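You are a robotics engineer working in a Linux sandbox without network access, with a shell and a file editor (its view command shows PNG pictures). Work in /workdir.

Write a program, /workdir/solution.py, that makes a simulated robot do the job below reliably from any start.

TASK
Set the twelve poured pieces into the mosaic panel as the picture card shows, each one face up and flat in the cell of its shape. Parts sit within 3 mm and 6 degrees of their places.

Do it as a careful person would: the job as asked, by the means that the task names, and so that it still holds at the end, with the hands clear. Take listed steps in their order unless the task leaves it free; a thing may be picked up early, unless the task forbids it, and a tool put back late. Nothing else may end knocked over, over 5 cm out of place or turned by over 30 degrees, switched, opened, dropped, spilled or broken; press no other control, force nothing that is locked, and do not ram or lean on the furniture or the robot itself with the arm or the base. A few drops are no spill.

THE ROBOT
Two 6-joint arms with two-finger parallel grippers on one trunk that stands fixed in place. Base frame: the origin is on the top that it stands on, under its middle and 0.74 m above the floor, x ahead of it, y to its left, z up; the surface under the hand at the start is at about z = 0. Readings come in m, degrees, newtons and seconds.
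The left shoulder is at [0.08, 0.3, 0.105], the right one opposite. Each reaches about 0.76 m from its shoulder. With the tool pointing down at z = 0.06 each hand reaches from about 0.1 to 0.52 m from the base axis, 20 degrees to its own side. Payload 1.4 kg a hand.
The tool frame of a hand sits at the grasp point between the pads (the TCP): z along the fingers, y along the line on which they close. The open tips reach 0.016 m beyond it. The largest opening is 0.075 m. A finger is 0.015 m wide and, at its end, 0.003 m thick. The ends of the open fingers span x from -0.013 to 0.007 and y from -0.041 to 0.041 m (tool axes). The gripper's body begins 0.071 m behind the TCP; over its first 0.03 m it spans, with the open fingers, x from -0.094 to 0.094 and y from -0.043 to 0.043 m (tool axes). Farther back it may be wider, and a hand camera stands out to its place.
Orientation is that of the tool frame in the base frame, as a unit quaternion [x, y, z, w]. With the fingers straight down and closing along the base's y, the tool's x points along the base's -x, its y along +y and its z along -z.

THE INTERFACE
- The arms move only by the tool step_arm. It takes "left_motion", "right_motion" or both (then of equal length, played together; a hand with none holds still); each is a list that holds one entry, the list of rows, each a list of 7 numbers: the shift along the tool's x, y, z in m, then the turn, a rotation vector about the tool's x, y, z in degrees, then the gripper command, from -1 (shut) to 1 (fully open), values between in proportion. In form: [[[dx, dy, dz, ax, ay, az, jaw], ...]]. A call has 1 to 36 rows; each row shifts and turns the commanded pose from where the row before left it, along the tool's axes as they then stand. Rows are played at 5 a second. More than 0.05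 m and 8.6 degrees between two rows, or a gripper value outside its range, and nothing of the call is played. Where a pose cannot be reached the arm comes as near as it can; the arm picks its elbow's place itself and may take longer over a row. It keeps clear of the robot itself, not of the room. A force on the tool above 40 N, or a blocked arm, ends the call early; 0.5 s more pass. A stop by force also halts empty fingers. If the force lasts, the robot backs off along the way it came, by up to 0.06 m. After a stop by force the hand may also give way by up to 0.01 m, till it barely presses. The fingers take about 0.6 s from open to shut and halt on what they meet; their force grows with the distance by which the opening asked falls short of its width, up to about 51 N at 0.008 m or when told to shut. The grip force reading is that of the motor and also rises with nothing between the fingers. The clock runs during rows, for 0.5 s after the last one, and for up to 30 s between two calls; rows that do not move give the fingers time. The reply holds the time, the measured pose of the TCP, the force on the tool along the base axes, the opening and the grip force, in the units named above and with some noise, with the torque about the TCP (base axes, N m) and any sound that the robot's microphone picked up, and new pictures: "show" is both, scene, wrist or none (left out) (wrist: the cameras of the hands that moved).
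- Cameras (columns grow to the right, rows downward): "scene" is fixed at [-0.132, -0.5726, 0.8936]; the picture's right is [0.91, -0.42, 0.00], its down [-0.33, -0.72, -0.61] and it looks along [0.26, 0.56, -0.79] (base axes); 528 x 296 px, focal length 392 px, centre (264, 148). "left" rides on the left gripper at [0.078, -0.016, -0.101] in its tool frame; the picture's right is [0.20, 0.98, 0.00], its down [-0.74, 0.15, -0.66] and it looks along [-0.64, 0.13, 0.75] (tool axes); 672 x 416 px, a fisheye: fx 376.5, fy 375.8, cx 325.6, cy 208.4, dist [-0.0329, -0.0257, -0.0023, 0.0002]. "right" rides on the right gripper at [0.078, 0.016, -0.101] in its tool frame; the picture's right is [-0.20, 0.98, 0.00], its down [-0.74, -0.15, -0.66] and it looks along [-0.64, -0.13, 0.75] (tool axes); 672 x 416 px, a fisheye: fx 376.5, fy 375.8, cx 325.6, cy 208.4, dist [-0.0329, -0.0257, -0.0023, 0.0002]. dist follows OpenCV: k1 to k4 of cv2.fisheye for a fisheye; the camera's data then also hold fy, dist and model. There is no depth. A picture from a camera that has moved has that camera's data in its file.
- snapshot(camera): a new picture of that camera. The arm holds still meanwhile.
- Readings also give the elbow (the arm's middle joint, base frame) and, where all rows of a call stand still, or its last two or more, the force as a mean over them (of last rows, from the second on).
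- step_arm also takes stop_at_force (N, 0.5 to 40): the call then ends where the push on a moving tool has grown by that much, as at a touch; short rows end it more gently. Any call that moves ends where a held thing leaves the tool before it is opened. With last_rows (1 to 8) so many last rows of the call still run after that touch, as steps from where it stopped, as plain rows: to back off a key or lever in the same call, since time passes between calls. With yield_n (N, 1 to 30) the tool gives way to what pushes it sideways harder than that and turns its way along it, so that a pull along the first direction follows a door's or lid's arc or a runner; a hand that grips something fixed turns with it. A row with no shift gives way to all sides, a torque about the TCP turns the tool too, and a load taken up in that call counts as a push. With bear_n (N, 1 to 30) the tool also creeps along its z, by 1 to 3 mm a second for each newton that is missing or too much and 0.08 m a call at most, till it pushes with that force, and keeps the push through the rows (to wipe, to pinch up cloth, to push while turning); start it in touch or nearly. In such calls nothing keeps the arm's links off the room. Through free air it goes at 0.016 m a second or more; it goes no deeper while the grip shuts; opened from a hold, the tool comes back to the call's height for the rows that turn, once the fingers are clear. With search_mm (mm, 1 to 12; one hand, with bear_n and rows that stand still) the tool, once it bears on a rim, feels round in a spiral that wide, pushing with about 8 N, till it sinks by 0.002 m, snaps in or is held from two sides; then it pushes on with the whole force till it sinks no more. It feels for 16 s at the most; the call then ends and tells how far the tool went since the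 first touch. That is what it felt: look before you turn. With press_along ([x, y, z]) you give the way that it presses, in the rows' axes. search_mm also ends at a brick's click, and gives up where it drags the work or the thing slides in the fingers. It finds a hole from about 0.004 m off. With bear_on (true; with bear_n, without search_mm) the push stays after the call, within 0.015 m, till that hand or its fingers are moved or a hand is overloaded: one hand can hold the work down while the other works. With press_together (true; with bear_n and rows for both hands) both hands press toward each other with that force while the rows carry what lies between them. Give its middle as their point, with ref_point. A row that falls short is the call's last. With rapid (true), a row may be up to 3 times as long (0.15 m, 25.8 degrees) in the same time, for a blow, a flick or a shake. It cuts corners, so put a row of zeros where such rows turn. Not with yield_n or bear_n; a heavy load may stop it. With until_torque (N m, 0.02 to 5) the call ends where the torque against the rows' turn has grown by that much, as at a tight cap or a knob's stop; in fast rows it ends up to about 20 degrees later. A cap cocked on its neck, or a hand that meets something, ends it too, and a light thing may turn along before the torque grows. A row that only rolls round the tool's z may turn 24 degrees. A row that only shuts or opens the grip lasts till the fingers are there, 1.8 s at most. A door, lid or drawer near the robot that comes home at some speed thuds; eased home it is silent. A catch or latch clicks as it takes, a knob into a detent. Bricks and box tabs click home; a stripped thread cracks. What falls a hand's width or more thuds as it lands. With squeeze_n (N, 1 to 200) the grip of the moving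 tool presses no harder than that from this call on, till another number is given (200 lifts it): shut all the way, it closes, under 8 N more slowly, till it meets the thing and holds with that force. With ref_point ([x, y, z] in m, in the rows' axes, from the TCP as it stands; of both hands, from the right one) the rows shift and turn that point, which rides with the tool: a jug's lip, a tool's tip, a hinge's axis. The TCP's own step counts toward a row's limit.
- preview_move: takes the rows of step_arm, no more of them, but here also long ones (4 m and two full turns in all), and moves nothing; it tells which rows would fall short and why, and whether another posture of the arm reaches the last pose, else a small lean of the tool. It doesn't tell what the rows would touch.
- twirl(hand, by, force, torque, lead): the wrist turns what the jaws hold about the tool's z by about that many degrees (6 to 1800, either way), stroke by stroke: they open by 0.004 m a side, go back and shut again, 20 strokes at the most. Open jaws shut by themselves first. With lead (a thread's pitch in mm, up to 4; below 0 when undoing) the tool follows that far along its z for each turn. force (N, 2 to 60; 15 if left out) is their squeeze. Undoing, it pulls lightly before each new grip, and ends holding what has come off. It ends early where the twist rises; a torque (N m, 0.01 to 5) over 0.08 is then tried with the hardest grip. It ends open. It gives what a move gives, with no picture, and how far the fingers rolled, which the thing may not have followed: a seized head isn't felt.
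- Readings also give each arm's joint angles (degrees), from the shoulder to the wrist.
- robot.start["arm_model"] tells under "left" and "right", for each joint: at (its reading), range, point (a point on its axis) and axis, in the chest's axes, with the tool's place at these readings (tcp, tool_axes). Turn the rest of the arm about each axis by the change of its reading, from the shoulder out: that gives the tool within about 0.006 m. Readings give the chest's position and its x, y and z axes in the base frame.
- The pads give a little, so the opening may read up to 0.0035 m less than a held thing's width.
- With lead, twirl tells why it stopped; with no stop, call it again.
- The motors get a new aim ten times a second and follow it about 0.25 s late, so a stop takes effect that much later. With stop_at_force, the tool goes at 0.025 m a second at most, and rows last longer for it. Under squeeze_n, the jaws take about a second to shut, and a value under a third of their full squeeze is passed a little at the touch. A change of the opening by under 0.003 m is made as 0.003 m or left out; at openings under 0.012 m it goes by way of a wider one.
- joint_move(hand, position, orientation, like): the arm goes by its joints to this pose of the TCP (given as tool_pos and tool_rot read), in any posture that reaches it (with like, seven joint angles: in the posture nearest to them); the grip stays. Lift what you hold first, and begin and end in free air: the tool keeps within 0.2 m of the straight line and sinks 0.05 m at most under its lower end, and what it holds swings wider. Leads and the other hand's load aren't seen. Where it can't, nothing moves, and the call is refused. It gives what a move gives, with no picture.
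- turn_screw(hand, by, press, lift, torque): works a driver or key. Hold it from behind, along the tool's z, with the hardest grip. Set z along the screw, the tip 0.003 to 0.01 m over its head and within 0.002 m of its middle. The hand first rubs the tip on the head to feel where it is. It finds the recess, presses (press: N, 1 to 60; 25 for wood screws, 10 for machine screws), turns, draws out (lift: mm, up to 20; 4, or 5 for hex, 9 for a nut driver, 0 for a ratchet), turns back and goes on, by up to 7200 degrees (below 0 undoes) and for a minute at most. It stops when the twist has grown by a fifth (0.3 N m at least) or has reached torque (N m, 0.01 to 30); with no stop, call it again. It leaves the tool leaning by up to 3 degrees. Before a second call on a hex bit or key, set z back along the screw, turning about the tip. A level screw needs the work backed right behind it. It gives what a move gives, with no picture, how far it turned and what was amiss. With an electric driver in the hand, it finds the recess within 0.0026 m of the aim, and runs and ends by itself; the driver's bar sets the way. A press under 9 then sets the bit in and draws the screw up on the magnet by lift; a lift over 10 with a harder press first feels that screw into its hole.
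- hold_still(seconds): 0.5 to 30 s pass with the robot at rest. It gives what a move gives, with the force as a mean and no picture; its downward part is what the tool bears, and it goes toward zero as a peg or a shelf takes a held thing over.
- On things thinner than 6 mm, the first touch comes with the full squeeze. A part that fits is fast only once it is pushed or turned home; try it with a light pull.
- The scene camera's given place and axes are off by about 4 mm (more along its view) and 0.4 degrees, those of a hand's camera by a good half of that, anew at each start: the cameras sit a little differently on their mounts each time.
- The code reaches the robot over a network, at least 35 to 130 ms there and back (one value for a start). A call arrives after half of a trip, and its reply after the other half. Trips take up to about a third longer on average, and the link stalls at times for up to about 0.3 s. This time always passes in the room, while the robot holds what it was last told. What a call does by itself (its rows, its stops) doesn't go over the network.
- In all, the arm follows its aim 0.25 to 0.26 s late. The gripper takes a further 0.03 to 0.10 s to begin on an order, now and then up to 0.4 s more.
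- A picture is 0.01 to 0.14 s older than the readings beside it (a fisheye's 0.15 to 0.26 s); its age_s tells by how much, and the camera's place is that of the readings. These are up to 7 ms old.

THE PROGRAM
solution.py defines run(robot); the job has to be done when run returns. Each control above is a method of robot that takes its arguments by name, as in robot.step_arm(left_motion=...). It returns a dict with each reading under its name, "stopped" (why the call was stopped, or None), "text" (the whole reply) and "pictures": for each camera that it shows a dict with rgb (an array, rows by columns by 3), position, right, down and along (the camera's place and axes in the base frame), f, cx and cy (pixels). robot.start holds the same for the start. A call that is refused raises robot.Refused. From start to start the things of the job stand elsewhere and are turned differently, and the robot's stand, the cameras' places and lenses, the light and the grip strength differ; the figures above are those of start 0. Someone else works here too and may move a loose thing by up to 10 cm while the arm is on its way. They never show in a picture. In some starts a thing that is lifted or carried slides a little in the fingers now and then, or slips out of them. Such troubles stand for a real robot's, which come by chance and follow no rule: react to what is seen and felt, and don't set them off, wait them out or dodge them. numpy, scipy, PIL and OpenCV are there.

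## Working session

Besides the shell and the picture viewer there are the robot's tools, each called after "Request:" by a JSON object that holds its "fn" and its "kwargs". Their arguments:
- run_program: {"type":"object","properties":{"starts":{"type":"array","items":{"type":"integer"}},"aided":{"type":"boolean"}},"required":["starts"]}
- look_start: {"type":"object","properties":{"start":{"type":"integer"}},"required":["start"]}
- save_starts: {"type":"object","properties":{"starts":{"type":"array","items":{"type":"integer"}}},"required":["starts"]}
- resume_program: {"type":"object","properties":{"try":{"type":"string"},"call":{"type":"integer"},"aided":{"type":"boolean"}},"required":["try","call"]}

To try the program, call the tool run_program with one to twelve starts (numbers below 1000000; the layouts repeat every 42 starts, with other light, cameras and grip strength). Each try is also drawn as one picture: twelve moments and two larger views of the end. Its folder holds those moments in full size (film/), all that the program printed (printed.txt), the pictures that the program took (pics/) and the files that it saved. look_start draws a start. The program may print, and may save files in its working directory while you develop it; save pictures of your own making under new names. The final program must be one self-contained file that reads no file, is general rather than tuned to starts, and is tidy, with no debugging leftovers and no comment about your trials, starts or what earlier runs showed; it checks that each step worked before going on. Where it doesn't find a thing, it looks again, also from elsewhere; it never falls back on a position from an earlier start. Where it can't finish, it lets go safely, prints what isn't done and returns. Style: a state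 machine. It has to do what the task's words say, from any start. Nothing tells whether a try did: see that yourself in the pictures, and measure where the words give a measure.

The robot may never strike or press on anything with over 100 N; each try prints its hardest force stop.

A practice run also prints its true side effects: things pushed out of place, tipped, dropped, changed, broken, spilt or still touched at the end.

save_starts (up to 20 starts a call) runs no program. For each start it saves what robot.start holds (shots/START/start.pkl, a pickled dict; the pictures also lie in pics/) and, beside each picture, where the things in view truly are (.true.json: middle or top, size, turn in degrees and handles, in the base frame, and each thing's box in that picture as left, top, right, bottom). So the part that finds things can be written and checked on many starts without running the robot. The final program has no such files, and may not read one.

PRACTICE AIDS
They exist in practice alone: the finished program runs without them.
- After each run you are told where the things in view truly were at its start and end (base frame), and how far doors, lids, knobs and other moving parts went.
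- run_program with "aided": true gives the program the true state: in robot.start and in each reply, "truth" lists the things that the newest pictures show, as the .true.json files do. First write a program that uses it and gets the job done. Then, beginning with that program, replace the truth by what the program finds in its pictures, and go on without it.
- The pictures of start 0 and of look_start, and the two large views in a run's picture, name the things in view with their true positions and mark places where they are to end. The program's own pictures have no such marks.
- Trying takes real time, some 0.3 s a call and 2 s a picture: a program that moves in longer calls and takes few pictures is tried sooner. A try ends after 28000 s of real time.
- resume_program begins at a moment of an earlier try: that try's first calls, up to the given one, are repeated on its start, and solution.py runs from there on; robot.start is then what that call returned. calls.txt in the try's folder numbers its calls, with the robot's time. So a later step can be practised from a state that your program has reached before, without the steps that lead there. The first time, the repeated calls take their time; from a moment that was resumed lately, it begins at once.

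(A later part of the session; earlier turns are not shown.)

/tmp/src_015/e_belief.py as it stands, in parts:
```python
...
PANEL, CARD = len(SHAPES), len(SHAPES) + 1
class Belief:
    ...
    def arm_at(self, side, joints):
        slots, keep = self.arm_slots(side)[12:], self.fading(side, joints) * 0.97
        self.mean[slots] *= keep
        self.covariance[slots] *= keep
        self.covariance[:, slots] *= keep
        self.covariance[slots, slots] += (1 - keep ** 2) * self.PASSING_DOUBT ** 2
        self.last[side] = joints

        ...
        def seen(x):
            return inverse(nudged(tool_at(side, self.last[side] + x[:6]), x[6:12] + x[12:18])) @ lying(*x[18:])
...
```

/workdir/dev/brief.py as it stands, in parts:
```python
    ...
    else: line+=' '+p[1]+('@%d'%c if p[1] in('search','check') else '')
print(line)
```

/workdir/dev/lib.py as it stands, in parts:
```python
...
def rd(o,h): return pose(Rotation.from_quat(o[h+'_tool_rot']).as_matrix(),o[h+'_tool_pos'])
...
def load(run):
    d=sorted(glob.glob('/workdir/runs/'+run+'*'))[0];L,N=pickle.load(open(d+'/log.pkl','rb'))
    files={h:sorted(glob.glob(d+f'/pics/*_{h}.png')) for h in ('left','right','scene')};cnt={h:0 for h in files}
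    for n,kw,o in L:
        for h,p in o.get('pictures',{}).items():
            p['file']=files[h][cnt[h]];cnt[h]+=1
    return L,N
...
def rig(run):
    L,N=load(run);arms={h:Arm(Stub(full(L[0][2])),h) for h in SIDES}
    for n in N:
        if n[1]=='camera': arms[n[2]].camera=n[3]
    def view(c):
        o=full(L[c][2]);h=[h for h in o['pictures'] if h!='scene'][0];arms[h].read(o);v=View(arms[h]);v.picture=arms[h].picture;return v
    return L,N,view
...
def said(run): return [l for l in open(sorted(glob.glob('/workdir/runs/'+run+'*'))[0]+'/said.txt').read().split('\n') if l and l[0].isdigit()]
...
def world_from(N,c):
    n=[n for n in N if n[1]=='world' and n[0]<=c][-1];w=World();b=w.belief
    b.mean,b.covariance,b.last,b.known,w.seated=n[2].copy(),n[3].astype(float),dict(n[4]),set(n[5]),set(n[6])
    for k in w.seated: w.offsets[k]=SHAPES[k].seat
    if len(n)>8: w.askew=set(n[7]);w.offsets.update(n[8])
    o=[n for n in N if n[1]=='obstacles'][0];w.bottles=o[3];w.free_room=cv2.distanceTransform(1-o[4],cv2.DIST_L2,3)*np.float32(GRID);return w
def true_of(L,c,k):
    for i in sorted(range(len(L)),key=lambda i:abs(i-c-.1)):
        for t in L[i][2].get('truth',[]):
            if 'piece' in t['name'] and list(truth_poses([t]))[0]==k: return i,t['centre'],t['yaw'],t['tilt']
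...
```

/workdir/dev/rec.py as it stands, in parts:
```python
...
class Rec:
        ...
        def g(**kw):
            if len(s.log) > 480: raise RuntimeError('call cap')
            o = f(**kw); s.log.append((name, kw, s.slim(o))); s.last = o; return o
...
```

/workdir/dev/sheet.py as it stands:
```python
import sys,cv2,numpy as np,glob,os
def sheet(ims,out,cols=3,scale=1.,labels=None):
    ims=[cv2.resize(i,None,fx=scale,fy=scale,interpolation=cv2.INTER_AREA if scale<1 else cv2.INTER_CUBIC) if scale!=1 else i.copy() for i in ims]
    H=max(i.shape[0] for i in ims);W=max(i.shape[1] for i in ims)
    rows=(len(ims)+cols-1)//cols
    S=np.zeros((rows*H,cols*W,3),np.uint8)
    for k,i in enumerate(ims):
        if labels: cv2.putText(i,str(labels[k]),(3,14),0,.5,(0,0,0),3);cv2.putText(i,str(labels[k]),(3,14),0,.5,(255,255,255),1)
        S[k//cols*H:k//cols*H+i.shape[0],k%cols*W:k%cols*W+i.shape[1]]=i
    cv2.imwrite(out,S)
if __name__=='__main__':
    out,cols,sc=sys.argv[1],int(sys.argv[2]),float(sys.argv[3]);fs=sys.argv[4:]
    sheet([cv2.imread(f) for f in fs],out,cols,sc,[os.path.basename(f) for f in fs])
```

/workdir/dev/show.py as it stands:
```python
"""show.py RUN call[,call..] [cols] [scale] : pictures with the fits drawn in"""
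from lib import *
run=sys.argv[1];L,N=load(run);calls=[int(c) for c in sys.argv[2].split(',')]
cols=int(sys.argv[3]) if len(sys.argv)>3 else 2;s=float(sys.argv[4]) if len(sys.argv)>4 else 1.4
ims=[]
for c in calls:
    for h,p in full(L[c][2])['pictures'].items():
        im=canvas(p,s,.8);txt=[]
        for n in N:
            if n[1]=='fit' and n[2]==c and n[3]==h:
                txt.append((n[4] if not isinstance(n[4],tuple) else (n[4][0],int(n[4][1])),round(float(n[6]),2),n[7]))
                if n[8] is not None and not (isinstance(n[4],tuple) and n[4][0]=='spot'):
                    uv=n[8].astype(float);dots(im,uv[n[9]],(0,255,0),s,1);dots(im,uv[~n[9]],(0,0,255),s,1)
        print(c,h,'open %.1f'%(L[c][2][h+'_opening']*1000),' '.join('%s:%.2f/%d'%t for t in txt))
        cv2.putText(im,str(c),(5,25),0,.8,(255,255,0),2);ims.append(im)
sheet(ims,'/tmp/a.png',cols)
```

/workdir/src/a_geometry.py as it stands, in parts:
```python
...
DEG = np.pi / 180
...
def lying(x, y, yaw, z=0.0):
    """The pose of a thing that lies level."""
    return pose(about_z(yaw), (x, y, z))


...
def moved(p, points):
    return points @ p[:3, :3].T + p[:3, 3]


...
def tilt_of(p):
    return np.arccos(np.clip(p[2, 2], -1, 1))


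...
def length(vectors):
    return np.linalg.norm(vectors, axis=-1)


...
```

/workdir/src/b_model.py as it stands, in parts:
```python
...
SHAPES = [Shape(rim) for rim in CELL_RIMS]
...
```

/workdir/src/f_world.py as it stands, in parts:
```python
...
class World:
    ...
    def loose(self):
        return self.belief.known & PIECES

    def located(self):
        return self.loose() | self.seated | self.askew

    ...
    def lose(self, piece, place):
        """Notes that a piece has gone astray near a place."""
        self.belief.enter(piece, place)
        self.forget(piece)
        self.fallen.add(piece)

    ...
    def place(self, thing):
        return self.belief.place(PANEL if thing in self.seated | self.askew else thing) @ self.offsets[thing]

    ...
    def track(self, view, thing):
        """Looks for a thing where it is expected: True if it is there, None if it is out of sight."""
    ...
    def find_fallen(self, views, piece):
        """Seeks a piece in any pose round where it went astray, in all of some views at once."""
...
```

View /tmp/a.png

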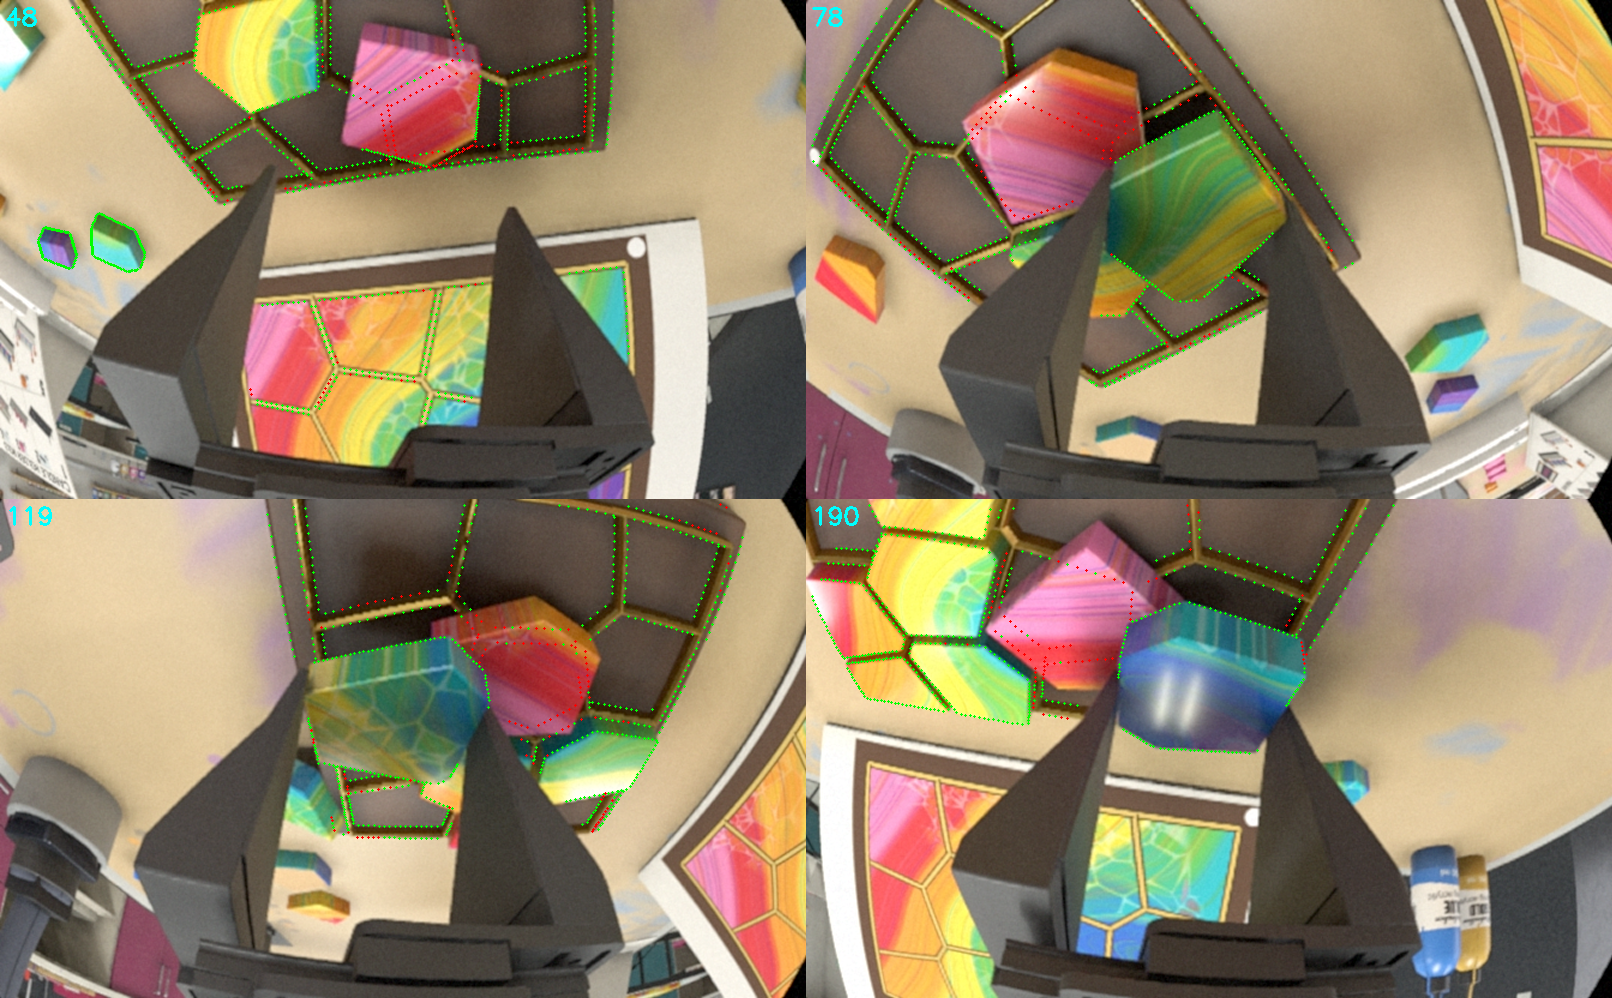

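```bash
cd /workdir/dev; python brief.py 016_start11 0 330 | sed 's/slid([^)]*)/slid/g; s/guess(\([0-9.-]*\) \([0-9]\) \[\([^]]*\)\] /g(\1 r\2 \3 /g' | cut -c1-400
```

```text
 begin survey missing
  PANEL [0.35, 0.14, 0.011] -90.0
18 3 1 Grasp 0.3 None [T@18 327 421 8 y-149 t0]: reach grip carry insert inspect
28 6 1 Grasp 0.6 None [T@28 280 330 8 y21 t0]: reach grip carry THROW3 search@37 g(0.85 r0 451.46 206.21 13.55 [1.0, 0.99, 0.99]) g(0.24 r4 450.88 209.17 20.54 [0.34, 0.0, 0.65]) g(0.12 r6 448.21 195.71 29.38 [0.32, 0.0, 0.42])
40 6 1 Grasp 5.8 [0.44 0.34] [T@40 444 215 21 y-69 t27]: reach grip !46( the held thing left the tool;) recover lost(6 [0.45 0.21 0. ]) search@49 g(0.89 r0 458.12 211.69 11.99 [1.0, 0.99, 0.95]) g(0.32 r4 456.08 214.6 18.27 [0.46, 0.53, 0.77]) g(0.31 r5 458.34 205.95 18.36 [0.26, 0.0, 0.89])
52 6 1 Grasp 5.4 [0.44 0.34] [T@52 450 220 19 y-66 t23]: reach grip lay_down inspect
60 6 1 Grasp 0.1 None [T@60 424 349 8 y2 t0]: reach grip carry insert inspect
70 5 1 Grasp 0.6 None [T@70 162 172 8 y-153 t0]: reach
72 5 1 Grasp 0.2 None [T@72 219 135 8 y-158 t0]: reach grip carry THROW0 search@79 g(0.35 r1 474.9 68.91 16.96 [0.71, 0.91, 0.93]) g(0.06 r6 363.56 194.59 37.42 [0.0, 0.0, 0.45]) g(0.06 r3 319.02 43.03 52.15 [0.0, 0.0, 0.0])
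85 10 1 Grasp 2.8 None [T@85 149 472 8 y43 t0]: reach grip carry THROW1
95 4 1 Grasp 1.7 None [T@95 360 -59 8 y-94 t0]: reach grip carry THROW2 search@102 g(0.07 r1  327.92 -198.78 17.17 [0.0, 0.89, 0.0]) g(0.07 r6 320.6 88.61 55.76 [0.0, 0.0, 0.0]) g(0.05 r2 335.94 84.64 55.54 [0.0, 0.0, 0.0])
124 1 1 Grasp 2.3 None [T@124 522 400 8 y-117 t0]: reach grip !129( the held thing left the tool;) recover lost(1 [0.54 0.39 0. ]) search@132 g(0.41 r1 589.14 397.49 16.52 [0.66, 0.65]) g(0.06 r2 718.42 507.3 29.67 [0.0, 0.02]) g(0.05 r6 698.96 516.57 22.33 [0.0, 0.0]) g(0.28 r1  327.94 -199.16 16.6  [0.9, 0.85, 0.71]) g(0.03 r5 340.43 89.04 58.41 [0.0, 0.0, 0.0]) g(0.02 r3 315.67 99.57 57.42 [0.0
138 2 -1 Grasp 1.8 None [T@138 428 -235 8 y-170 t0]: reach grip carry insert inspect
148 11 -1 Grasp 3.9 None [T@148 172 39 8 y2 t0]: reach grip carry insert inspect
164 7 1 Grasp 4.9 None [T@164 489 178 8 y151 t0]: reach grip carry insert inspect
173 8 1 Grasp 5.3 None [T@173 289 -131 8 y73 t0]: reach grip carry insert slid put_back lay_down inspect
188 0 -1 Grasp 3.9 [ 0.2 -0.06] [T@188 283 -226 8 y141 t0]: reach grip lay_down inspect
200 0 1 Grasp 2.5 None [T@200 201 -56 8 y43 t0]: reach grip carry insert inspect
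210 10 1 Grasp 8.9 None [T@210 398 184 29 y-49 t0]: reach
212 10 1 Grasp 8.8 None [T@212 398 184 29 y-49 t0]: reach grip put_back lay_down inspect
  PANEL [0.331, 0.302, 0.011] -54.0
223 10 1 Grasp 8.9 None [T@223 354 370 29 y4 t0]: reach
225 10 1 Grasp 8.9 None [T@225 354 370 29 y4 t0]: reach grip put_back lay_down inspect search@236 g(1.09 r0 468.26 426.22 28.25 [0.0, 0.0, 0.0]) g(0.73 r0 473.61 427.47 29.68 [0.54, 0.47, 0.0]) g(0.60 r0 470.88 434.23 33.58 [0.5, 0.54, 0.52])
  PANEL [0.484, 0.473, 0.019] 96.0
241 8 1 Grasp 2.7 None [T@241 289 -133 8 y71 t0]: reach grip carry put_back lay_down inspect search@250
251 8 1 Grasp 2.9 None [T@251 288 -134 8 y70 t0]: reach grip carry put_back lay_down inspect search@260
261 8 1 Grasp 4.3 None [T@261 288 -135 8 y71 t0]: reach grip carry slid put_back lay_down inspect search@270
271 10 1 Grasp 9.1 None [T@271 450 436 38 y172 t4]: reach search@274 g(1.19 r0 467.47 427.17 26.59 [0.0, 0.0]) g(0.78 r0 465.62 428.59 36.37 [0.55, 0.46]) g(0.75 r4 473.98 429.27 36.21 [0.51, 0.57])
278 10 1 Grasp 9.2 None [T@278 450 436 38 y172 t4]: reach search@281 g(1.17 r0 468.19 426.92 26.03 [0.0, 0.0]) g(0.71 r5 465.56 427.82 38.27 [0.41, 0.49]) g(0.71 r4 477.68 428.03 42.47 [0.31, 0.27])
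285 10 1 Grasp 9.1 None [T@285 450 436 38 y172 t4]: reach search@288 g(1.18 r0 468.42 426.66 25.42 [0.0, 0.0]) g(0.78 r4 474.15 431.26 33.2  [0.5, 0.58]) g(0.71 r5 462.19 426.45 39.55 [0.43, 0.39])
292 10 1 Grasp 9.1 None [T@292 450 436 38 y172 t4]: reach search@295 g(1.18 r0 468.02 427.19 26.21 [0.0, 0.0]) g(0.72 r5 467.74 429.3 38.88 [0.0, 0.4]) g(0.70 r4 477.13 426.76 42.53 [0.28, 0.37])
299 5 1 Grasp 8.6 [0.43 0.13] [T@299 467 82 8 y60 t180]: reach search@301 g(0.46 r1 472.53 72.11 16.16 [0.78, 0.59, 0.76]) g(0.02 r5  326.46 -153.37 21.41 [0.35, 0.0, 0.0]) g(0.00 r2  327.64 -147.69 38.  [0.0, 0.0, 0.0])
305 5 1 Grasp 8.6 [0.43 0.13] [T@305 467 82 8 y60 t180]: reach search@308 g(0.46 r1 472.52 71.21 16.1  [0.79, 0.59, 0.83]) g(0.01 r5  328.33 -140.76 21.54 [0.0, 0.0, 0.0]) g(0.01 r2  327.17 -150.67 34.55 [0.0, 0.0, 0.0])
312 5 1 Grasp 8.6 [0.43 0.13] [T@312 467 82 8 y60 t180]: reach grip !319( the held thing left the tool;) recover lost(5 [0.47 0.07 0. ]) search@322 g(0.52 r1 448.77 70.31 16.2  [0.78, 0.61, 0.92]) g(0.02 r5  325.12 -152.45 23.81 [0.0, 0.0, 0.0]) g(0.01 r2  333.17 -163.02 22.31 [0.0, 0.0, 0.0])
326 5 1 Grasp 8.6 [0.4 0.19] [T@326 443 79 8 y57 t180]: reach grip
```

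```bash
cd /workdir/dev; sed -i "s|^print(line)|import re\nline=re.sub(r'slid\\\\([^)]*\\\\)','slid',line);line=re.sub(r'guess\\\\(([0-9.-]+) ([0-9]) \\\\[ ?([^]]*)\\\\] ',lambda m:'g(%s r%s %s '%(m[1],m[2],','.join('%.0f'%float(x) for x in m[3].split())),line);line=re.sub(r' g\\\\((0.0\\\\d\|-0...) [^)]*\\\\)','',line);print(line)|" brief.py; python brief.py 016_start11 326 480 | cut -c1-300;  python brief.py 016_start16 | cut -c1-330
```

```text
 g(0.52 r1 449,70,16 [0.78, 0.61, 0.92])
  PANEL [0.484, 0.473, 0.019] 96.0
326 5 1 Grasp 8.6 [0.4 0.19] [T@326 443 79 8 y57 t180]: reach grip lay_down inspect
334 5 1 Touch 0.0 [0.39 0.25] [T@334 394 186 25 y-169 t90]: reach slide inspect
339 5 1 Grasp 1.7 None [T@339 391 210 8 y-118 t0]: reach grip carry put_back lay_down inspect search@349
350 5 1 Grasp 2.3 None [T@350 391 209 8 y-118 t0]: reach grip carry put_back lay_down inspect search@359
360 8 -1 Grasp 4.7 [0.28 0. ] [T@363 288 -137 8 y74 t0]: reach grip lay_down inspect
369 8 1 Grasp 2.8 None [T@369 276 6 8 y121 t0]: reach grip carry slid put_back lay_down inspect search@378
379 8 1 Grasp 0.9 None [T@379 275 6 8 y120 t0]: reach grip carry put_back lay_down inspect search@389
390 8 1 Grasp 0.9 None [T@390 274 5 8 y120 t0]: reach grip carry put_back lay_down inspect search@398
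399 8 1 Grasp 0.9 None [T@399 277 6 8 y121 t0]: reach grip carry put_back lay_down inspect search@408
409 9 -1 Grasp 5.0 [0.24 0.1 ] [T@409 476 -100 8 y-32 t0]: reach grip lay_down inspect
417 9 1 Grasp 2.6 None [T@417 236 95 8 y1 t0]: reach grip carry put_back lay_down inspect search@426
427 9 1 Grasp 0.6 None [T@427 237 96 8 y0 t0]: reach grip carry put_back lay_down inspect search@435
436 9 1 Grasp 0.8 None [T@436 237 94 8 y0 t0]: reach grip carry put_back lay_down inspect search@444
446 9 1 Grasp 0.9 None [T@446 237 91 8 y0 t0]: reach grip carry put_back lay_down inspect search@454
455 9 1 Grasp 0.8 None [T@455 236 90 8 y-1 t0]: reach grip carry put_back lay_down inspect search@463
464 9 1 Grasp 1.2 None [T@464 237 92 8 y-1 t0]: reach grip carry put_back lay_down inspect search@472
473 9 1 Grasp 1.3 None [T@473 238 92 8 y0 t0]: reach grip carry put_back lay_down inspect
 begin survey missing search@18
  PANEL [0.331, 0.207, 0.011] -87.0
21 6 1 Grasp 0.1 None [T@21 389 379 8 y-76 t0]: reach grip carry insert inspect
31 0 1 Grasp 0.5 None [T@31 232 427 8 y125 t0]: reach grip carry THROW0 search@38
39 2 1 Grasp 0.4 None [T@39 337 -2 8 y-89 t0]: reach grip carry THROW1 search@46 g(0.12 r1 247,235,37 [0.48, 0.4, 0.57])
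71 0 1 Grasp 2.5 None [T@71 240 -23 8 y28 t0]: reach grip
75 0 1 Grasp 0.5 None [T@75 273 -69 8 y28 t0]: reach
78 0 1 Grasp 0.6 None [T@78 273 -69 8 y28 t0]: reach grip carry insert inspect
88 10 1 Grasp 0.6 None [T@88 374 529 8 y-113 t0]: reach grip carry THROW2 search@99 g(0.10 r1 252,216,40 [0.34, 0.44, 0.0]) g(0.25 r1 190,-415,18 [0.74, 0.66, 0.9])
125 5 1 Grasp 0.6 None [T@125 181 168 8 y99 t0]: reach grip carry THROW3 search@134
154 7 1 Grasp 3.0 None [T@154 147 433 8 y-84 t0]: reach grip carry insert inspect
165 4 1 Grasp 1.4 None [T@165 101 84 8 y141 t0]: reach grip carry insert inspect
175 3 1 Grasp 2.0 None [T@175 230 520 8 y178 t0]: reach grip carry insert inspect
188 11 1 Grasp 2.1 None [T@188 469 117 8 y-94 t0]: reach grip carry insert inspect
198 9 1 Grasp 2.4 None [T@198 127 -4 8 y-26 t0]: reach grip carry insert inspect
208 5 1 Grasp 3.6 None [T@208 273 74 17 y-137 t23]: reach search@210 g(0.13 r0 347,158,31 [0.32, 0.55, 0.0]) g(0.13 r4 360,158,48 [0.24, 0.47, 0.0]) g(0.12 r1 248,224,38 [0.4, 0.42, 0.2])
236 1 1 Grasp 6.3 None [T@236 500 499 8 y-12 t0]: reach grip carry insert inspect
246 5 1 Grasp 6.5 [0.28 0.02] [T@246 273 74 17 y-137 t23]: reach
248 8 -1 Grasp 4.7 [ 0.34 -0.04] [T@248 446 -84 8 y-45 t0]: reach grip lay_down inspect
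258 8 1 Grasp 3.0 None [T@258 340 -47 8 y36 t0]: reach grip carry insert inspect
272 10 -1 Grasp 13.3 [ 0.23 -0.14] [T@272 181 -412 8 y-126 t180]: reach grip !276(the arm is far from its goal) recover !277(the arm is far from its goal) recover
280 10 -1 Grasp 13.5 [ 0.23 -0.14] [T@280 181 -412 8 y-126 t180]: reach grip lay_down inspect check@291
298 5 1 Grasp 5.9 [0.24 0. ] [T@298 273 74 17 y-137 t23]: reach check@301 finish
```

```bash
cd /workdir/dev; grep -h throw ../runs/016_*/said.txt; python - <<'E'
from lib import *
L,N=load('016_start16')
for c in (44,46,47,48,49,55,60): print(c,true_of(L,c,2))
E
python show.py 016_start16 46,47,48,49,209,247 2 1.2
```

```text
36   throw 0 [0.14 0.02] 0.09704124767018799 -59.43374755408318
46   throw 1 [0.32 0.11] 0.065 -15.801381369991859
53   throw 2 [0.44 0.18] 0.08432206881165871 -63.47100241756301
64   throw 3 [0.21 0.02] 0.06 -9.18191720387292
35   throw 3 [0.45 0.2 ] 0.06 -8.372865600587225
77   throw 0 [ 0.44 -0.04] 0.08963998371499828 -56.69221448353897
93   throw 1 [0.41 0.18] 0.065 -2.105887371311046
100   throw 2 [ 0.36 -0.06] 0.1074365978640456 -69.36280679550748
33   throw 2 [ 0.44 -0.16] 0.08321345945434828 -61.91911560234785
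56   throw 3 [ 0.31 -0.12] 0.06 -1.2109431390724916
74   throw 0 [ 0.42 -0.26] 0.09255155454030256 -68.10268700035554
97   throw 1 [0.34 0.08] 0.065 -14.756691222257432
36   throw 0 [0.2  0.06] 0.10461939601746441 -61.046681832690695
44   throw 1 [0.4  0.24] 0.065 -12.075733743890579
97   throw 2 [ 0.22 -0.3 ] 0.09194906237558056 -61.86634351748019
132   throw 3 [0.28 0.09] 0.06 -9.49063900956327
39   throw 3 [0.34 0.06] 0.06 -5.982359587160141
61   throw 0 [0.46 0.28] 0.07004794360869215 -61.41019871688752
77   throw 1 [0.49 0.18] 0.065 -20.425146989680847
134   throw 2 [0.32 0.36] 0.1044583596536991 -61.448716949587954
37   throw 1 [0.3  0.03] 0.065 -22.341761878779423
55   throw 2 [ 0.18 -0.12] 0.10517110191405693 -62.94711393827249
72   throw 3 [ 0.27 -0.01] 0.06 -4.509620753746788
102   throw 0 [ 0.16 -0.04] 0.0847270571895083 -60.361457645929505
44 (44, [0.409, 0.225, 0.053], -101.0, 12)
46 (46, [0.493, 0.202, 0.008], -109.0, 180)
47 (47, [0.493, 0.202, 0.008], -109.0, 180)
48 (48, [0.493, 0.202, 0.008], -109.0, 180)
49 (49, [0.493, 0.202, 0.008], -109.0, 180)
55 (55, [0.493, 0.202, 0.008], -109.0, 180)
60 (60, [0.493, 0.202, 0.008], -109.0, 180)
46 left open 75.0 12:0.94/375 13:0.92/172 ('spot', 11):0.98/126 ('spot', 10):0.97/86 ('spot', 1):1.00/131 1:1.00/131 10:0.91/87 11:0.98/126
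47 left open 75.0 12:0.85/820 13:0.87/172 0:1.00/55 5:1.00/49 11:1.00/58 ('askew', 2):0.48/171 ('askew', 2):0.32/47 ('askew', 2):0.00/37
48 left open 75.0 12:0.90/783 ('seat', 2):0.23/66 ('spot', 5):0.97/123 5:0.96/123 10:1.00/61 ('askew', 2):0.40/189 ('askew', 2):0.35/142 ('askew', 2):0.24/80
49 left open 75.0 12:0.99/501 13:0.89/121 ('spot', 11):0.98/115 ('spot', 3):0.98/138 3:0.99/138 10:1.00/69 11:0.97/114 ('askew', 2):0.57/47 ('askew', 2):0.00/0 ('askew', 2):0.00/0
```

View /tmp/a.png

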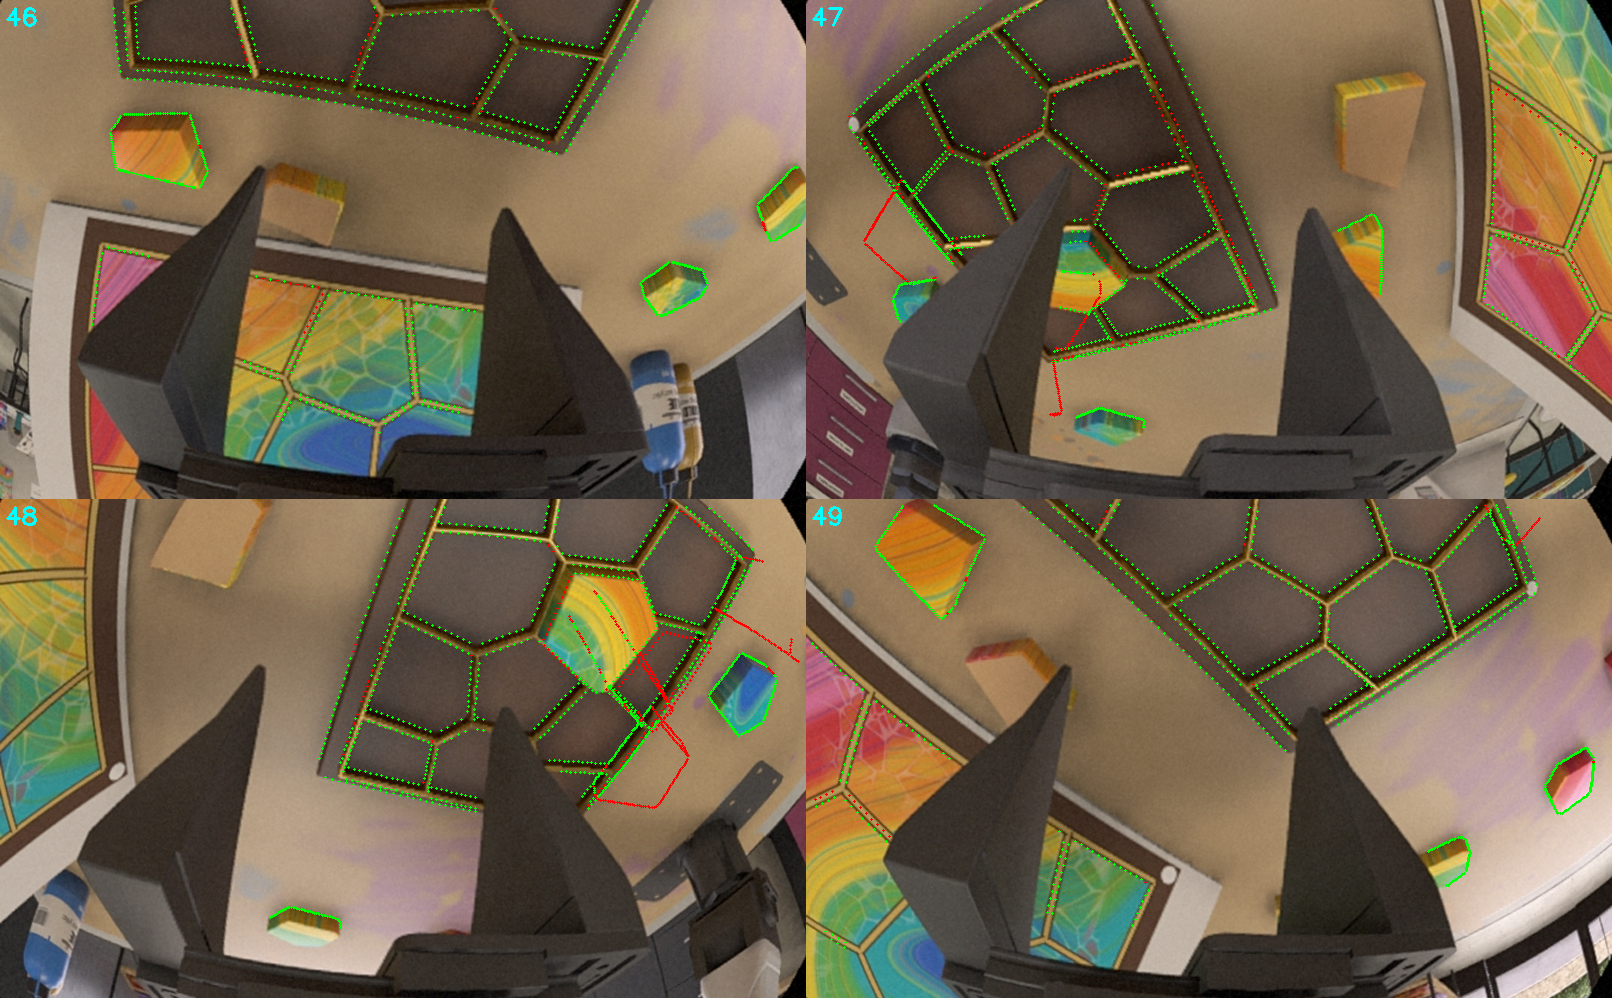

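```bash
cd /workdir/dev; cat > fallset.py <<'E'
"""offline test of find_fallen on all recorded close looks"""
from lib import *
import lib
def cases(run):
    L,N,view=rig(run);S=said(run);seen=set()
    for l in S:
        p=l.split()
        if p[1]!='search': continue
        c0=int(p[0]);cs=[]
        for c in range(c0+1,min(c0+7,len(L))):
            o=L[c][2];h=[h for h in o.get('pictures',{}) if h!='scene']
            if not h: continue
            t=rd(o,h[0])
            if o[h[0]+'_opening']<0.07 or not 0.07<t[2,3]<0.12: break
            at=(t[:3,3]-t[:3,2]*t[2,3]/t[2,2])[:2]
            if cs and length(at-cs[0][1])>0.045 or len(cs)==3: break
            cs.append((c,at))
        if len(cs)<2: continue
        ks=[n[4][1] for n in N if n[1]=='fit' and n[0]==cs[-1][0] and isinstance(n[4],tuple) and n[4][0]=='askew']
        if not ks: continue
        k=ks[-1];tr=true_of(L,cs[-1][0],k);key=(k,tuple(np.round(tr[1],2)))
        if key in seen: continue
        seen.add(key)
        w=world_from(N,c0);mid=np.mean([a for _,a in cs],0)
        w.lose(k,lying(*mid,0));views=[view(c) for c,_ in cs]
        for v in views:
            w.belief.arm_at(v.side,v.joints)
            for th in [PANEL,CARD]+sorted(w.loose()): w.track(v,th)
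        yield [c for c,_ in cs],k,w,views,tr,mid
if __name__=='__main__':
  lib.say=lambda *a:G.append(a)
  for run in sys.argv[1:]:
    for cs,k,w,views,tr,mid in cases(run):
        G=[];t=time.process_time();w.find_fallen(views,k)
        s='%s %s p%d true %s t%.0f d%.0f: '%(run,cs,k,np.array(tr[1])*1000,tr[3],length(mid-tr[1][:2])*1000)
        if k in w.located():
            pl=w.place(k);c=moved(pl,SHAPES[k].solid.corners);c=moved(pl,(SHAPES[k].solid.corners.min(0)+SHAPES[k].solid.corners.max(0))/2)
            s+='%s err %s tilt %.0f'%('askew' if k in w.askew else 'loose',((c-tr[1])*1000).round(),tilt_of(pl)/DEG)
        else: s+='NOT FOUND'
        print(s,' '.join('%s/r%d/%s'%(g[0][8:],g[1],max(g[3])) for g in G),'%.1fs'%(time.process_time()-t),flush=True)
E
(python fallset.py 016_start10 016_start11 016_start13 > /tmp/o1 2>&1 &  python fallset.py 016_start16 016_start17 016_start18 > /tmp/o2 2>&1; wait; cat /tmp/o1 /tmp/o2); for s in 13 17 18; do python brief.py 016_start$s | grep -v "None.*: reach grip carry insert inspect$" | cut -c1-300; done
```

```text
016_start10 [39, 40, 41] p5 true [176. -93.   8.] t180 d93: loose err [-9. -3.  0.] tilt 180 0.27/r1/0.92 0.03/r4/0.0 0.02/r3/0.0 4.9s
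016_start10 [56, 57, 58] p1 true [459. 255.   8.] t0 d77: loose err [-10.   8.   0.] tilt 0 0.28/r0/1.0 0.07/r4/0.42 0.07/r5/0.0 5.1s
016_start11 [38, 39, 40] p6 true [444. 215.  21.] t27 d17: askew err [10. -8.  0.] tilt 27 0.84/r0/0.97 0.28/r5/0.42 0.27/r4/0.66 5.2s
016_start11 [50, 51, 52] p6 true [450. 220.  19.] t23 d19: askew err [11. -9.  0.] tilt 25 0.89/r0/1.0 0.53/r0/0.99 0.34/r0/0.75 5.4s
016_start11 [81, 83, 85] p5 true [467.  82.   8.] t180 d90: loose err [ 10. -11.   0.] tilt 180 0.36/r1/0.93 0.05/r5/0.0 0.05/r2/0.0 5.5s
016_start11 [104, 105, 106] p4 true [ 329. -190.    8.] t180 d131: loose err [-3. -4.  0.] tilt 180 0.12/r1/0.88 0.10/r7/0.0 0.10/r5/0.0 5.8s
016_start11 [133, 134] p1 true [574. 406.   8.] t180 d64: loose err [14. -8.  0.] tilt 180 0.39/r1/0.67 0.05/r5/0.0 0.04/r3/0.0 3.4s
016_start11 [237, 238, 239] p10 true [450. 436.  38.] t4 d37: NOT FOUND 0.62/r4/0.57 0.62/r5/0.5 0.54/r4/0.46 5.1s
016_start11 [323, 324, 326] p5 true [443.  79.   8.] t180 d22: loose err [ 6. -9.  0.] tilt 180 0.50/r1/0.93 -0.08/r2/0.0 -0.10/r4/0.05 4.9s
016_start13 [37, 38, 40] p0 true [ 457. -179.   17.] t27 d33: askew err [19. -1. -0.] tilt 27 0.76/r0/1.0 0.48/r2/0.62 0.09/r5/0.31 4.1s
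016_start13 [59, 60, 61] p4 true [ 277. -135.   16.] t19 d12: askew err [18. -2. -1.] tilt 20 1.20/r0/0.99 0.86/r0/1.0 0.68/r0/0.82 5.1s
016_start13 [100, 101, 102] p6 true [318.  78.  38.] t0 d15: askew err [18.  0. -0.] tilt 0 1.14/r0/1.0 0.21/r4/0.35 0.20/r5/0.36 4.7s
016_start16 [47, 48, 49] p2 true [493. 202.   8.] t180 d86: loose err [-19. -78.  12.] tilt 90 0.52/r0/0.63 0.37/r2/0.7 0.25/r5/0.56 4.8s
016_start17 [42, 43, 44] p6 true [334.  34.  16.] t21 d17: askew err [ 5.  4. -1.] tilt 20 1.14/r0/1.0 0.65/r5/0.98 0.55/r0/0.85 5.4s
016_start17 [80, 81, 83] p10 true [523. 166.  21.] t27 d39: askew err [ 0. 10.  1.] tilt 27 0.43/r0/0.94 0.18/r1/0.81 0.05/r0/0.73 5.2s
016_start17 [98, 99, 100] p10 true [525. 177.  20.] t29 d22: askew err [ 2.  9. -2.] tilt 29 0.43/r0/0.98 0.12/r1/0.71 0.01/r5/0.0 5.6s
016_start17 [114, 115, 116] p10 true [516. 224.  15.] t18 d35: askew err [ 1. 10. -1.] tilt 18 0.79/r0/1.0 0.11/r3/0.49 0.01/r2/0.0 5.7s
016_start17 [137, 138, 139] p9 true [357. 388.   8.] t180 d25: loose err [-5.  8.  0.] tilt 180 0.28/r1/0.88 0.15/r4/0.2 0.14/r5/0.0 5.2s
016_start18 [40, 41, 42] p0 true [282.  30.  38.] t0 d7: askew err [9. 1. 1.] tilt 1 0.99/r0/1.0 0.51/r0/0.74 0.31/r3/0.36 4.3s
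016_start18 [58, 59, 61] p6 true [ 176. -175.   23.] t90 d43: NOT FOUND 0.32/r6/0.0 0.22/r5/0.58 0.17/r1/0.3 4.9s
016_start18 [105, 106, 107] p1 true [ 55. -49.   8.] t180 d89: loose err [ 8. -1.  0.] tilt 180 0.26/r1/0.86 0.05/r0/0.0 0.05/r5/0.0 4.9s
 begin survey missing
  PANEL [0.345, 0.005, 0.011] -84.0
28 0 1 Grasp 1.0 None [T@28 220 174 8 y-177 t0]: reach grip carry THROW2 search@35 g(0.76 r0 477,-178,10 [0.75, 1.0, 0.98]) g(0.47 r2 478,-180,18 [0.62, 0.48, 0.34])
50 4 -1 Grasp 2.6 None [T@50 287 -248 8 y-27 t0]: reach grip carry THROW3 search@58 g(1.20 r0 295,-134,8 [0.99, 0.91, 0.96]) g(0.88 r0 295,-133,13 [0.98, 0.92, 0.96]) g(0.72 r0 296,-130,16 [0.98, 0.92, 0.88])
69 2 -1 Grasp 2.9 None [T@69 495 -161 8 y82 t0]: reach grip carry THROW0 search@76
89 6 1 Grasp 3.2 None [T@89 430 232 8 y165 t0]: reach grip carry THROW1 search@99 g(1.14 r0 336,78,31 [1.0, 0.99, 0.88]) g(0.21 r4 330,74,54 [0.0, 0.34, 0.2]) g(0.19 r5 326,72,56 [0.17, 0.0, 0.38])
140 7 1 Grasp 3.8 None [T@140 114 67 8 y-170 t0]: reach grip carry insert inspect askew([-0.44 1.38 0.14 -1.33 -0.43 -0.86] True)
151 7 -1 Touch 0.1 [ 0.38 -0.07] [T@151 364 -67 22 y-85 t0]: reach
179 11 -1 Grasp 7.1 [ 0.46 -0.2 ] [T@179 493 6 8 y103 t0]: reach grip lay_down inspect
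188 11 -1 Grasp 1.6 None [T@188 447 -199 8 y160 t0]: reach grip carry insert inspect askew([-1.1 1.4 -1.93 -1.27 1.21 0.3 ] True)
199 11 -1 Touch 0.2 [ 0.42 -0.06] [T@199 405 -59 22 y-84 t0]: reach check@201 finish
 begin survey missing search@19
  PANEL [0.398, 0.13, 0.011] 172.0
33 6 1 Grasp 0.5 None [T@33 317 285 8 y-1 t0]: reach grip carry THROW3 search@41 g(1.16 r0 338,41,9 [0.99, 1.0, 1.0]) g(0.72 r0 336,43,16 [0.98, 1.0, 1.0]) g(0.72 r0 337,45,14 [0.96, 1.0, 1.0])
56 5 1 Grasp 0.6 None [T@56 158 117 8 y-78 t0]: reach grip carry THROW0 search@63
72 10 1 Grasp 0.9 None [T@72 219 336 8 y-164 t0]: reach grip carry THROW1 search@79 g(0.45 r0 521,176,14 [0.99, 0.98, 0.8]) g(0.18 r1 520,169,30 [0.51, 0.0, 0.0])
83 10 1 Touch 19.2 [0.51 0.2 ] [T@83 523 166 21 y-165 t27]: reach slide inspect askew([-123.74 -118.59 -0.9 -5.48 -25.98 22.16] False) search@89 g(0.46 r0 523,176,13 [0.96, 0.99, 0.98]) g(0.13 r2 526,176,30 [0.44, 0.5, 0.59])
92 10 1 Touch 19.7 [0.51 0.2 ] [T@92 524 167 20 y-169 t27]: reach slide inspect askew([-124.16 -121.25 -1.76 -4.57 -25.93 18.48] False) search@97 g(0.46 r0 524,186,12 [0.98, 0.98, 0.88]) g(0.12 r1 529,187,28 [0.23, 0.0, 0.73])
100 10 1 Touch 22.2 [0.52 0.21] [T@100 525 177 20 y-171 t29]: reach slide inspect askew([-134.55 -134.32 -2.25 -2.28 -28.63 16.11] False) search@105 g(0.47 r0 522,194,12 [0.99, 0.96, 0.98]) g(0.13 r6 525,190,29 [0.5, 0.0, 0.0])
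108 10 1 Touch 23.7 [0.5 0.21] [T@108 524 184 20 y-178 t31]: reach slide inspect askew([-113.07 -127.78 -1.55 -2.96 -30.58 9.48] False) search@113 g(0.78 r0 516,231,7 [1.0, 0.98, 0.93]) g(0.24 r0 519,226,14 [0.39, 0.45, 0.79])
127 9 1 Grasp 1.2 None [T@127 230 -100 8 y-25 t0]: reach grip carry THROW2 search@136 g(0.28 r1 349,398,17 [0.76, 0.0, 0.88]) g(0.18 r4 399,152,59 [0.0, 0.35, 0.0]) g(0.16 r3 399,139,51 [0.0, 0.12, 0.0])
197 2 -1 Grasp 4.5 [ 0.28 -0.04] [T@197 505 -169 8 y77 t0]: reach grip lay_down inspect
215 8 -1 Grasp 4.6 [ 0.3 -0.02] [T@215 371 -289 8 y153 t0]: reach grip lay_down inspect
235 9 1 Grasp 8.4 [0.27 0.35] [T@235 357 388 8 y-73 t180]: reach search@237 g(0.23 r1 348,399,18 [0.87, 0.73, 0.85]) g(0.23 r4 436,170,54 [0.0, 0.0, 0.0]) g(0.21 r3 418,165,52 [0.0, 0.0, 0.0])
240 9 1 Grasp 8.4 [0.27 0.35] [T@240 357 388 8 y-73 t180]: reach search@242 g(0.23 r1 348,399,17 [0.93, 0.77, 0.86]) g(0.20 r3 430,168,50 [0.0, 0.0, 0.0]) g(0.18 r4 435,180,56 [0.0, 0.0, 0.0])
245 9 1 Grasp 8.4 [0.27 0.35] [T@245 357 388 8 y-73 t180]: reach search@247 g(0.25 r1 348,399,17 [0.93, 0.65, 0.83]) g(0.22 r4 436,181,54 [0.0, 0.0, 0.0]) g(0.22 r3 431,165,50 [0.0, 0.0, 0.0])
250 9 1 Grasp 8.4 [0.27 0.35] [T@250 357 388 8 y-73 t180]: reach grip lay_down inspect
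257 9 1 Touch 0.0 [0.23 0.38] [T@257 285 335 27 y50 t90]: reach slide inspect
262 9 1 Grasp 0.1 None [T@262 266 353 8 y84 t0]: reach grip carry insert inspect check@270 finish
 begin survey missing search@18
  PANEL [0.35, 0.09, 0.011] -90.0
32 0 1 Grasp 0.5 None [T@32 185 58 8 y56 t0]: reach grip carry THROW1 search@39 g(0.99 r0 287,32,31 [1.0, 0.99, 1.0]) g(0.41 r2 292,32,37 [0.4, 0.55, 0.59]) g(0.29 r3 284,43,40 [0.5, 0.35, 0.23])
42 0 1 Grasp 0.6 None [T@42 282 30 38 y-72 t0]: reach grip carry slid insert inspect
50 6 1 Grasp 0.6 None [T@50 456 375 8 y-125 t0]: reach grip carry THROW2 search@57 g(0.50 r6 181,-173,23 [0.83, 0.73, 0.99]) g(0.34 r5 181,-173,24 [0.58, 0.37, 0.82]) g(0.16 r0 363,94,31 [0.0, 0.48, 0.0])
61 6 -1 Touch 0.0 [ 0.15 -0.12] [T@61 176 -175 23 y-149 t90]: reach slide inspect
66 2 -1 Grasp 0.9 None [T@66 371 -271 8 y160 t0]: reach grip carry THROW3
95 1 1 Grasp 2.8 None [T@95 367 270 8 y123 t0]: reach grip carry THROW0 search@104 g(0.27 r1 65,-50,17 [0.84, 0.83, 0.78])
107 5 1 Grasp 2.8 None [T@107 68 131 8 y44 t0]:
108 5 1 Grasp 2.9 None [T@108 68 131 8 y44 t0]:
109 5 1 Grasp 2.9 None [T@109 68 131 8 y44 t0]:
124 5 1 Grasp 3.8 None [T@124 68 131 8 y44 t0]:
125 5 1 Grasp 3.9 None [T@125 68 131 8 y44 t0]:
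126 5 1 Grasp 4.2 None [T@126 68 131 8 y44 t0]:
127 5 1 Grasp 4.4 None [T@127 68 131 8 y44 t0]:
138 8 1 Grasp 6.2 None [T@138 257 -146 8 y86 t0]: reach grip carry slid insert inspect askew([ 1.64 -0.42 2.2 -4.82 -2.85 4.2 ] True)
152 8 1 Touch 0.0 [0.41 0.17] [T@152 401 169 22 y-91 t0]: reach
166 1 1 Grasp 13.1 [ 0.2 -0.01] [T@166 55 -49 8 y-144 t180]: reach grip !170(out of reach) recover
173 1 -1 Grasp 13.2 [0.16 0.03] [T@173 55 -49 8 y-144 t180]: reach grip lay_down inspect
185 1 1 Touch 0.0 [ 0.2 -0.01] [T@185 154 42 24 y30 t90]: reach slide inspect
201 4 -1 Grasp 3.6 [0.2 0.08] [T@201 423 -105 8 y-128 t0]: reach grip lay_down inspect
221 7 1 Grasp 5.7 [0.44 0.28] [T@221 489 112 8 y161 t0]: reach grip lay_down inspect
237 9 -1 Grasp 5.4 [0.2 0.08] [T@237 522 -245 8 y140 t0]: reach grip lay_down inspect
245 9 1 Grasp 2.9 None [T@245 188 82 8 y-160 t0]: reach grip carry insert inspect check@258 finish
```

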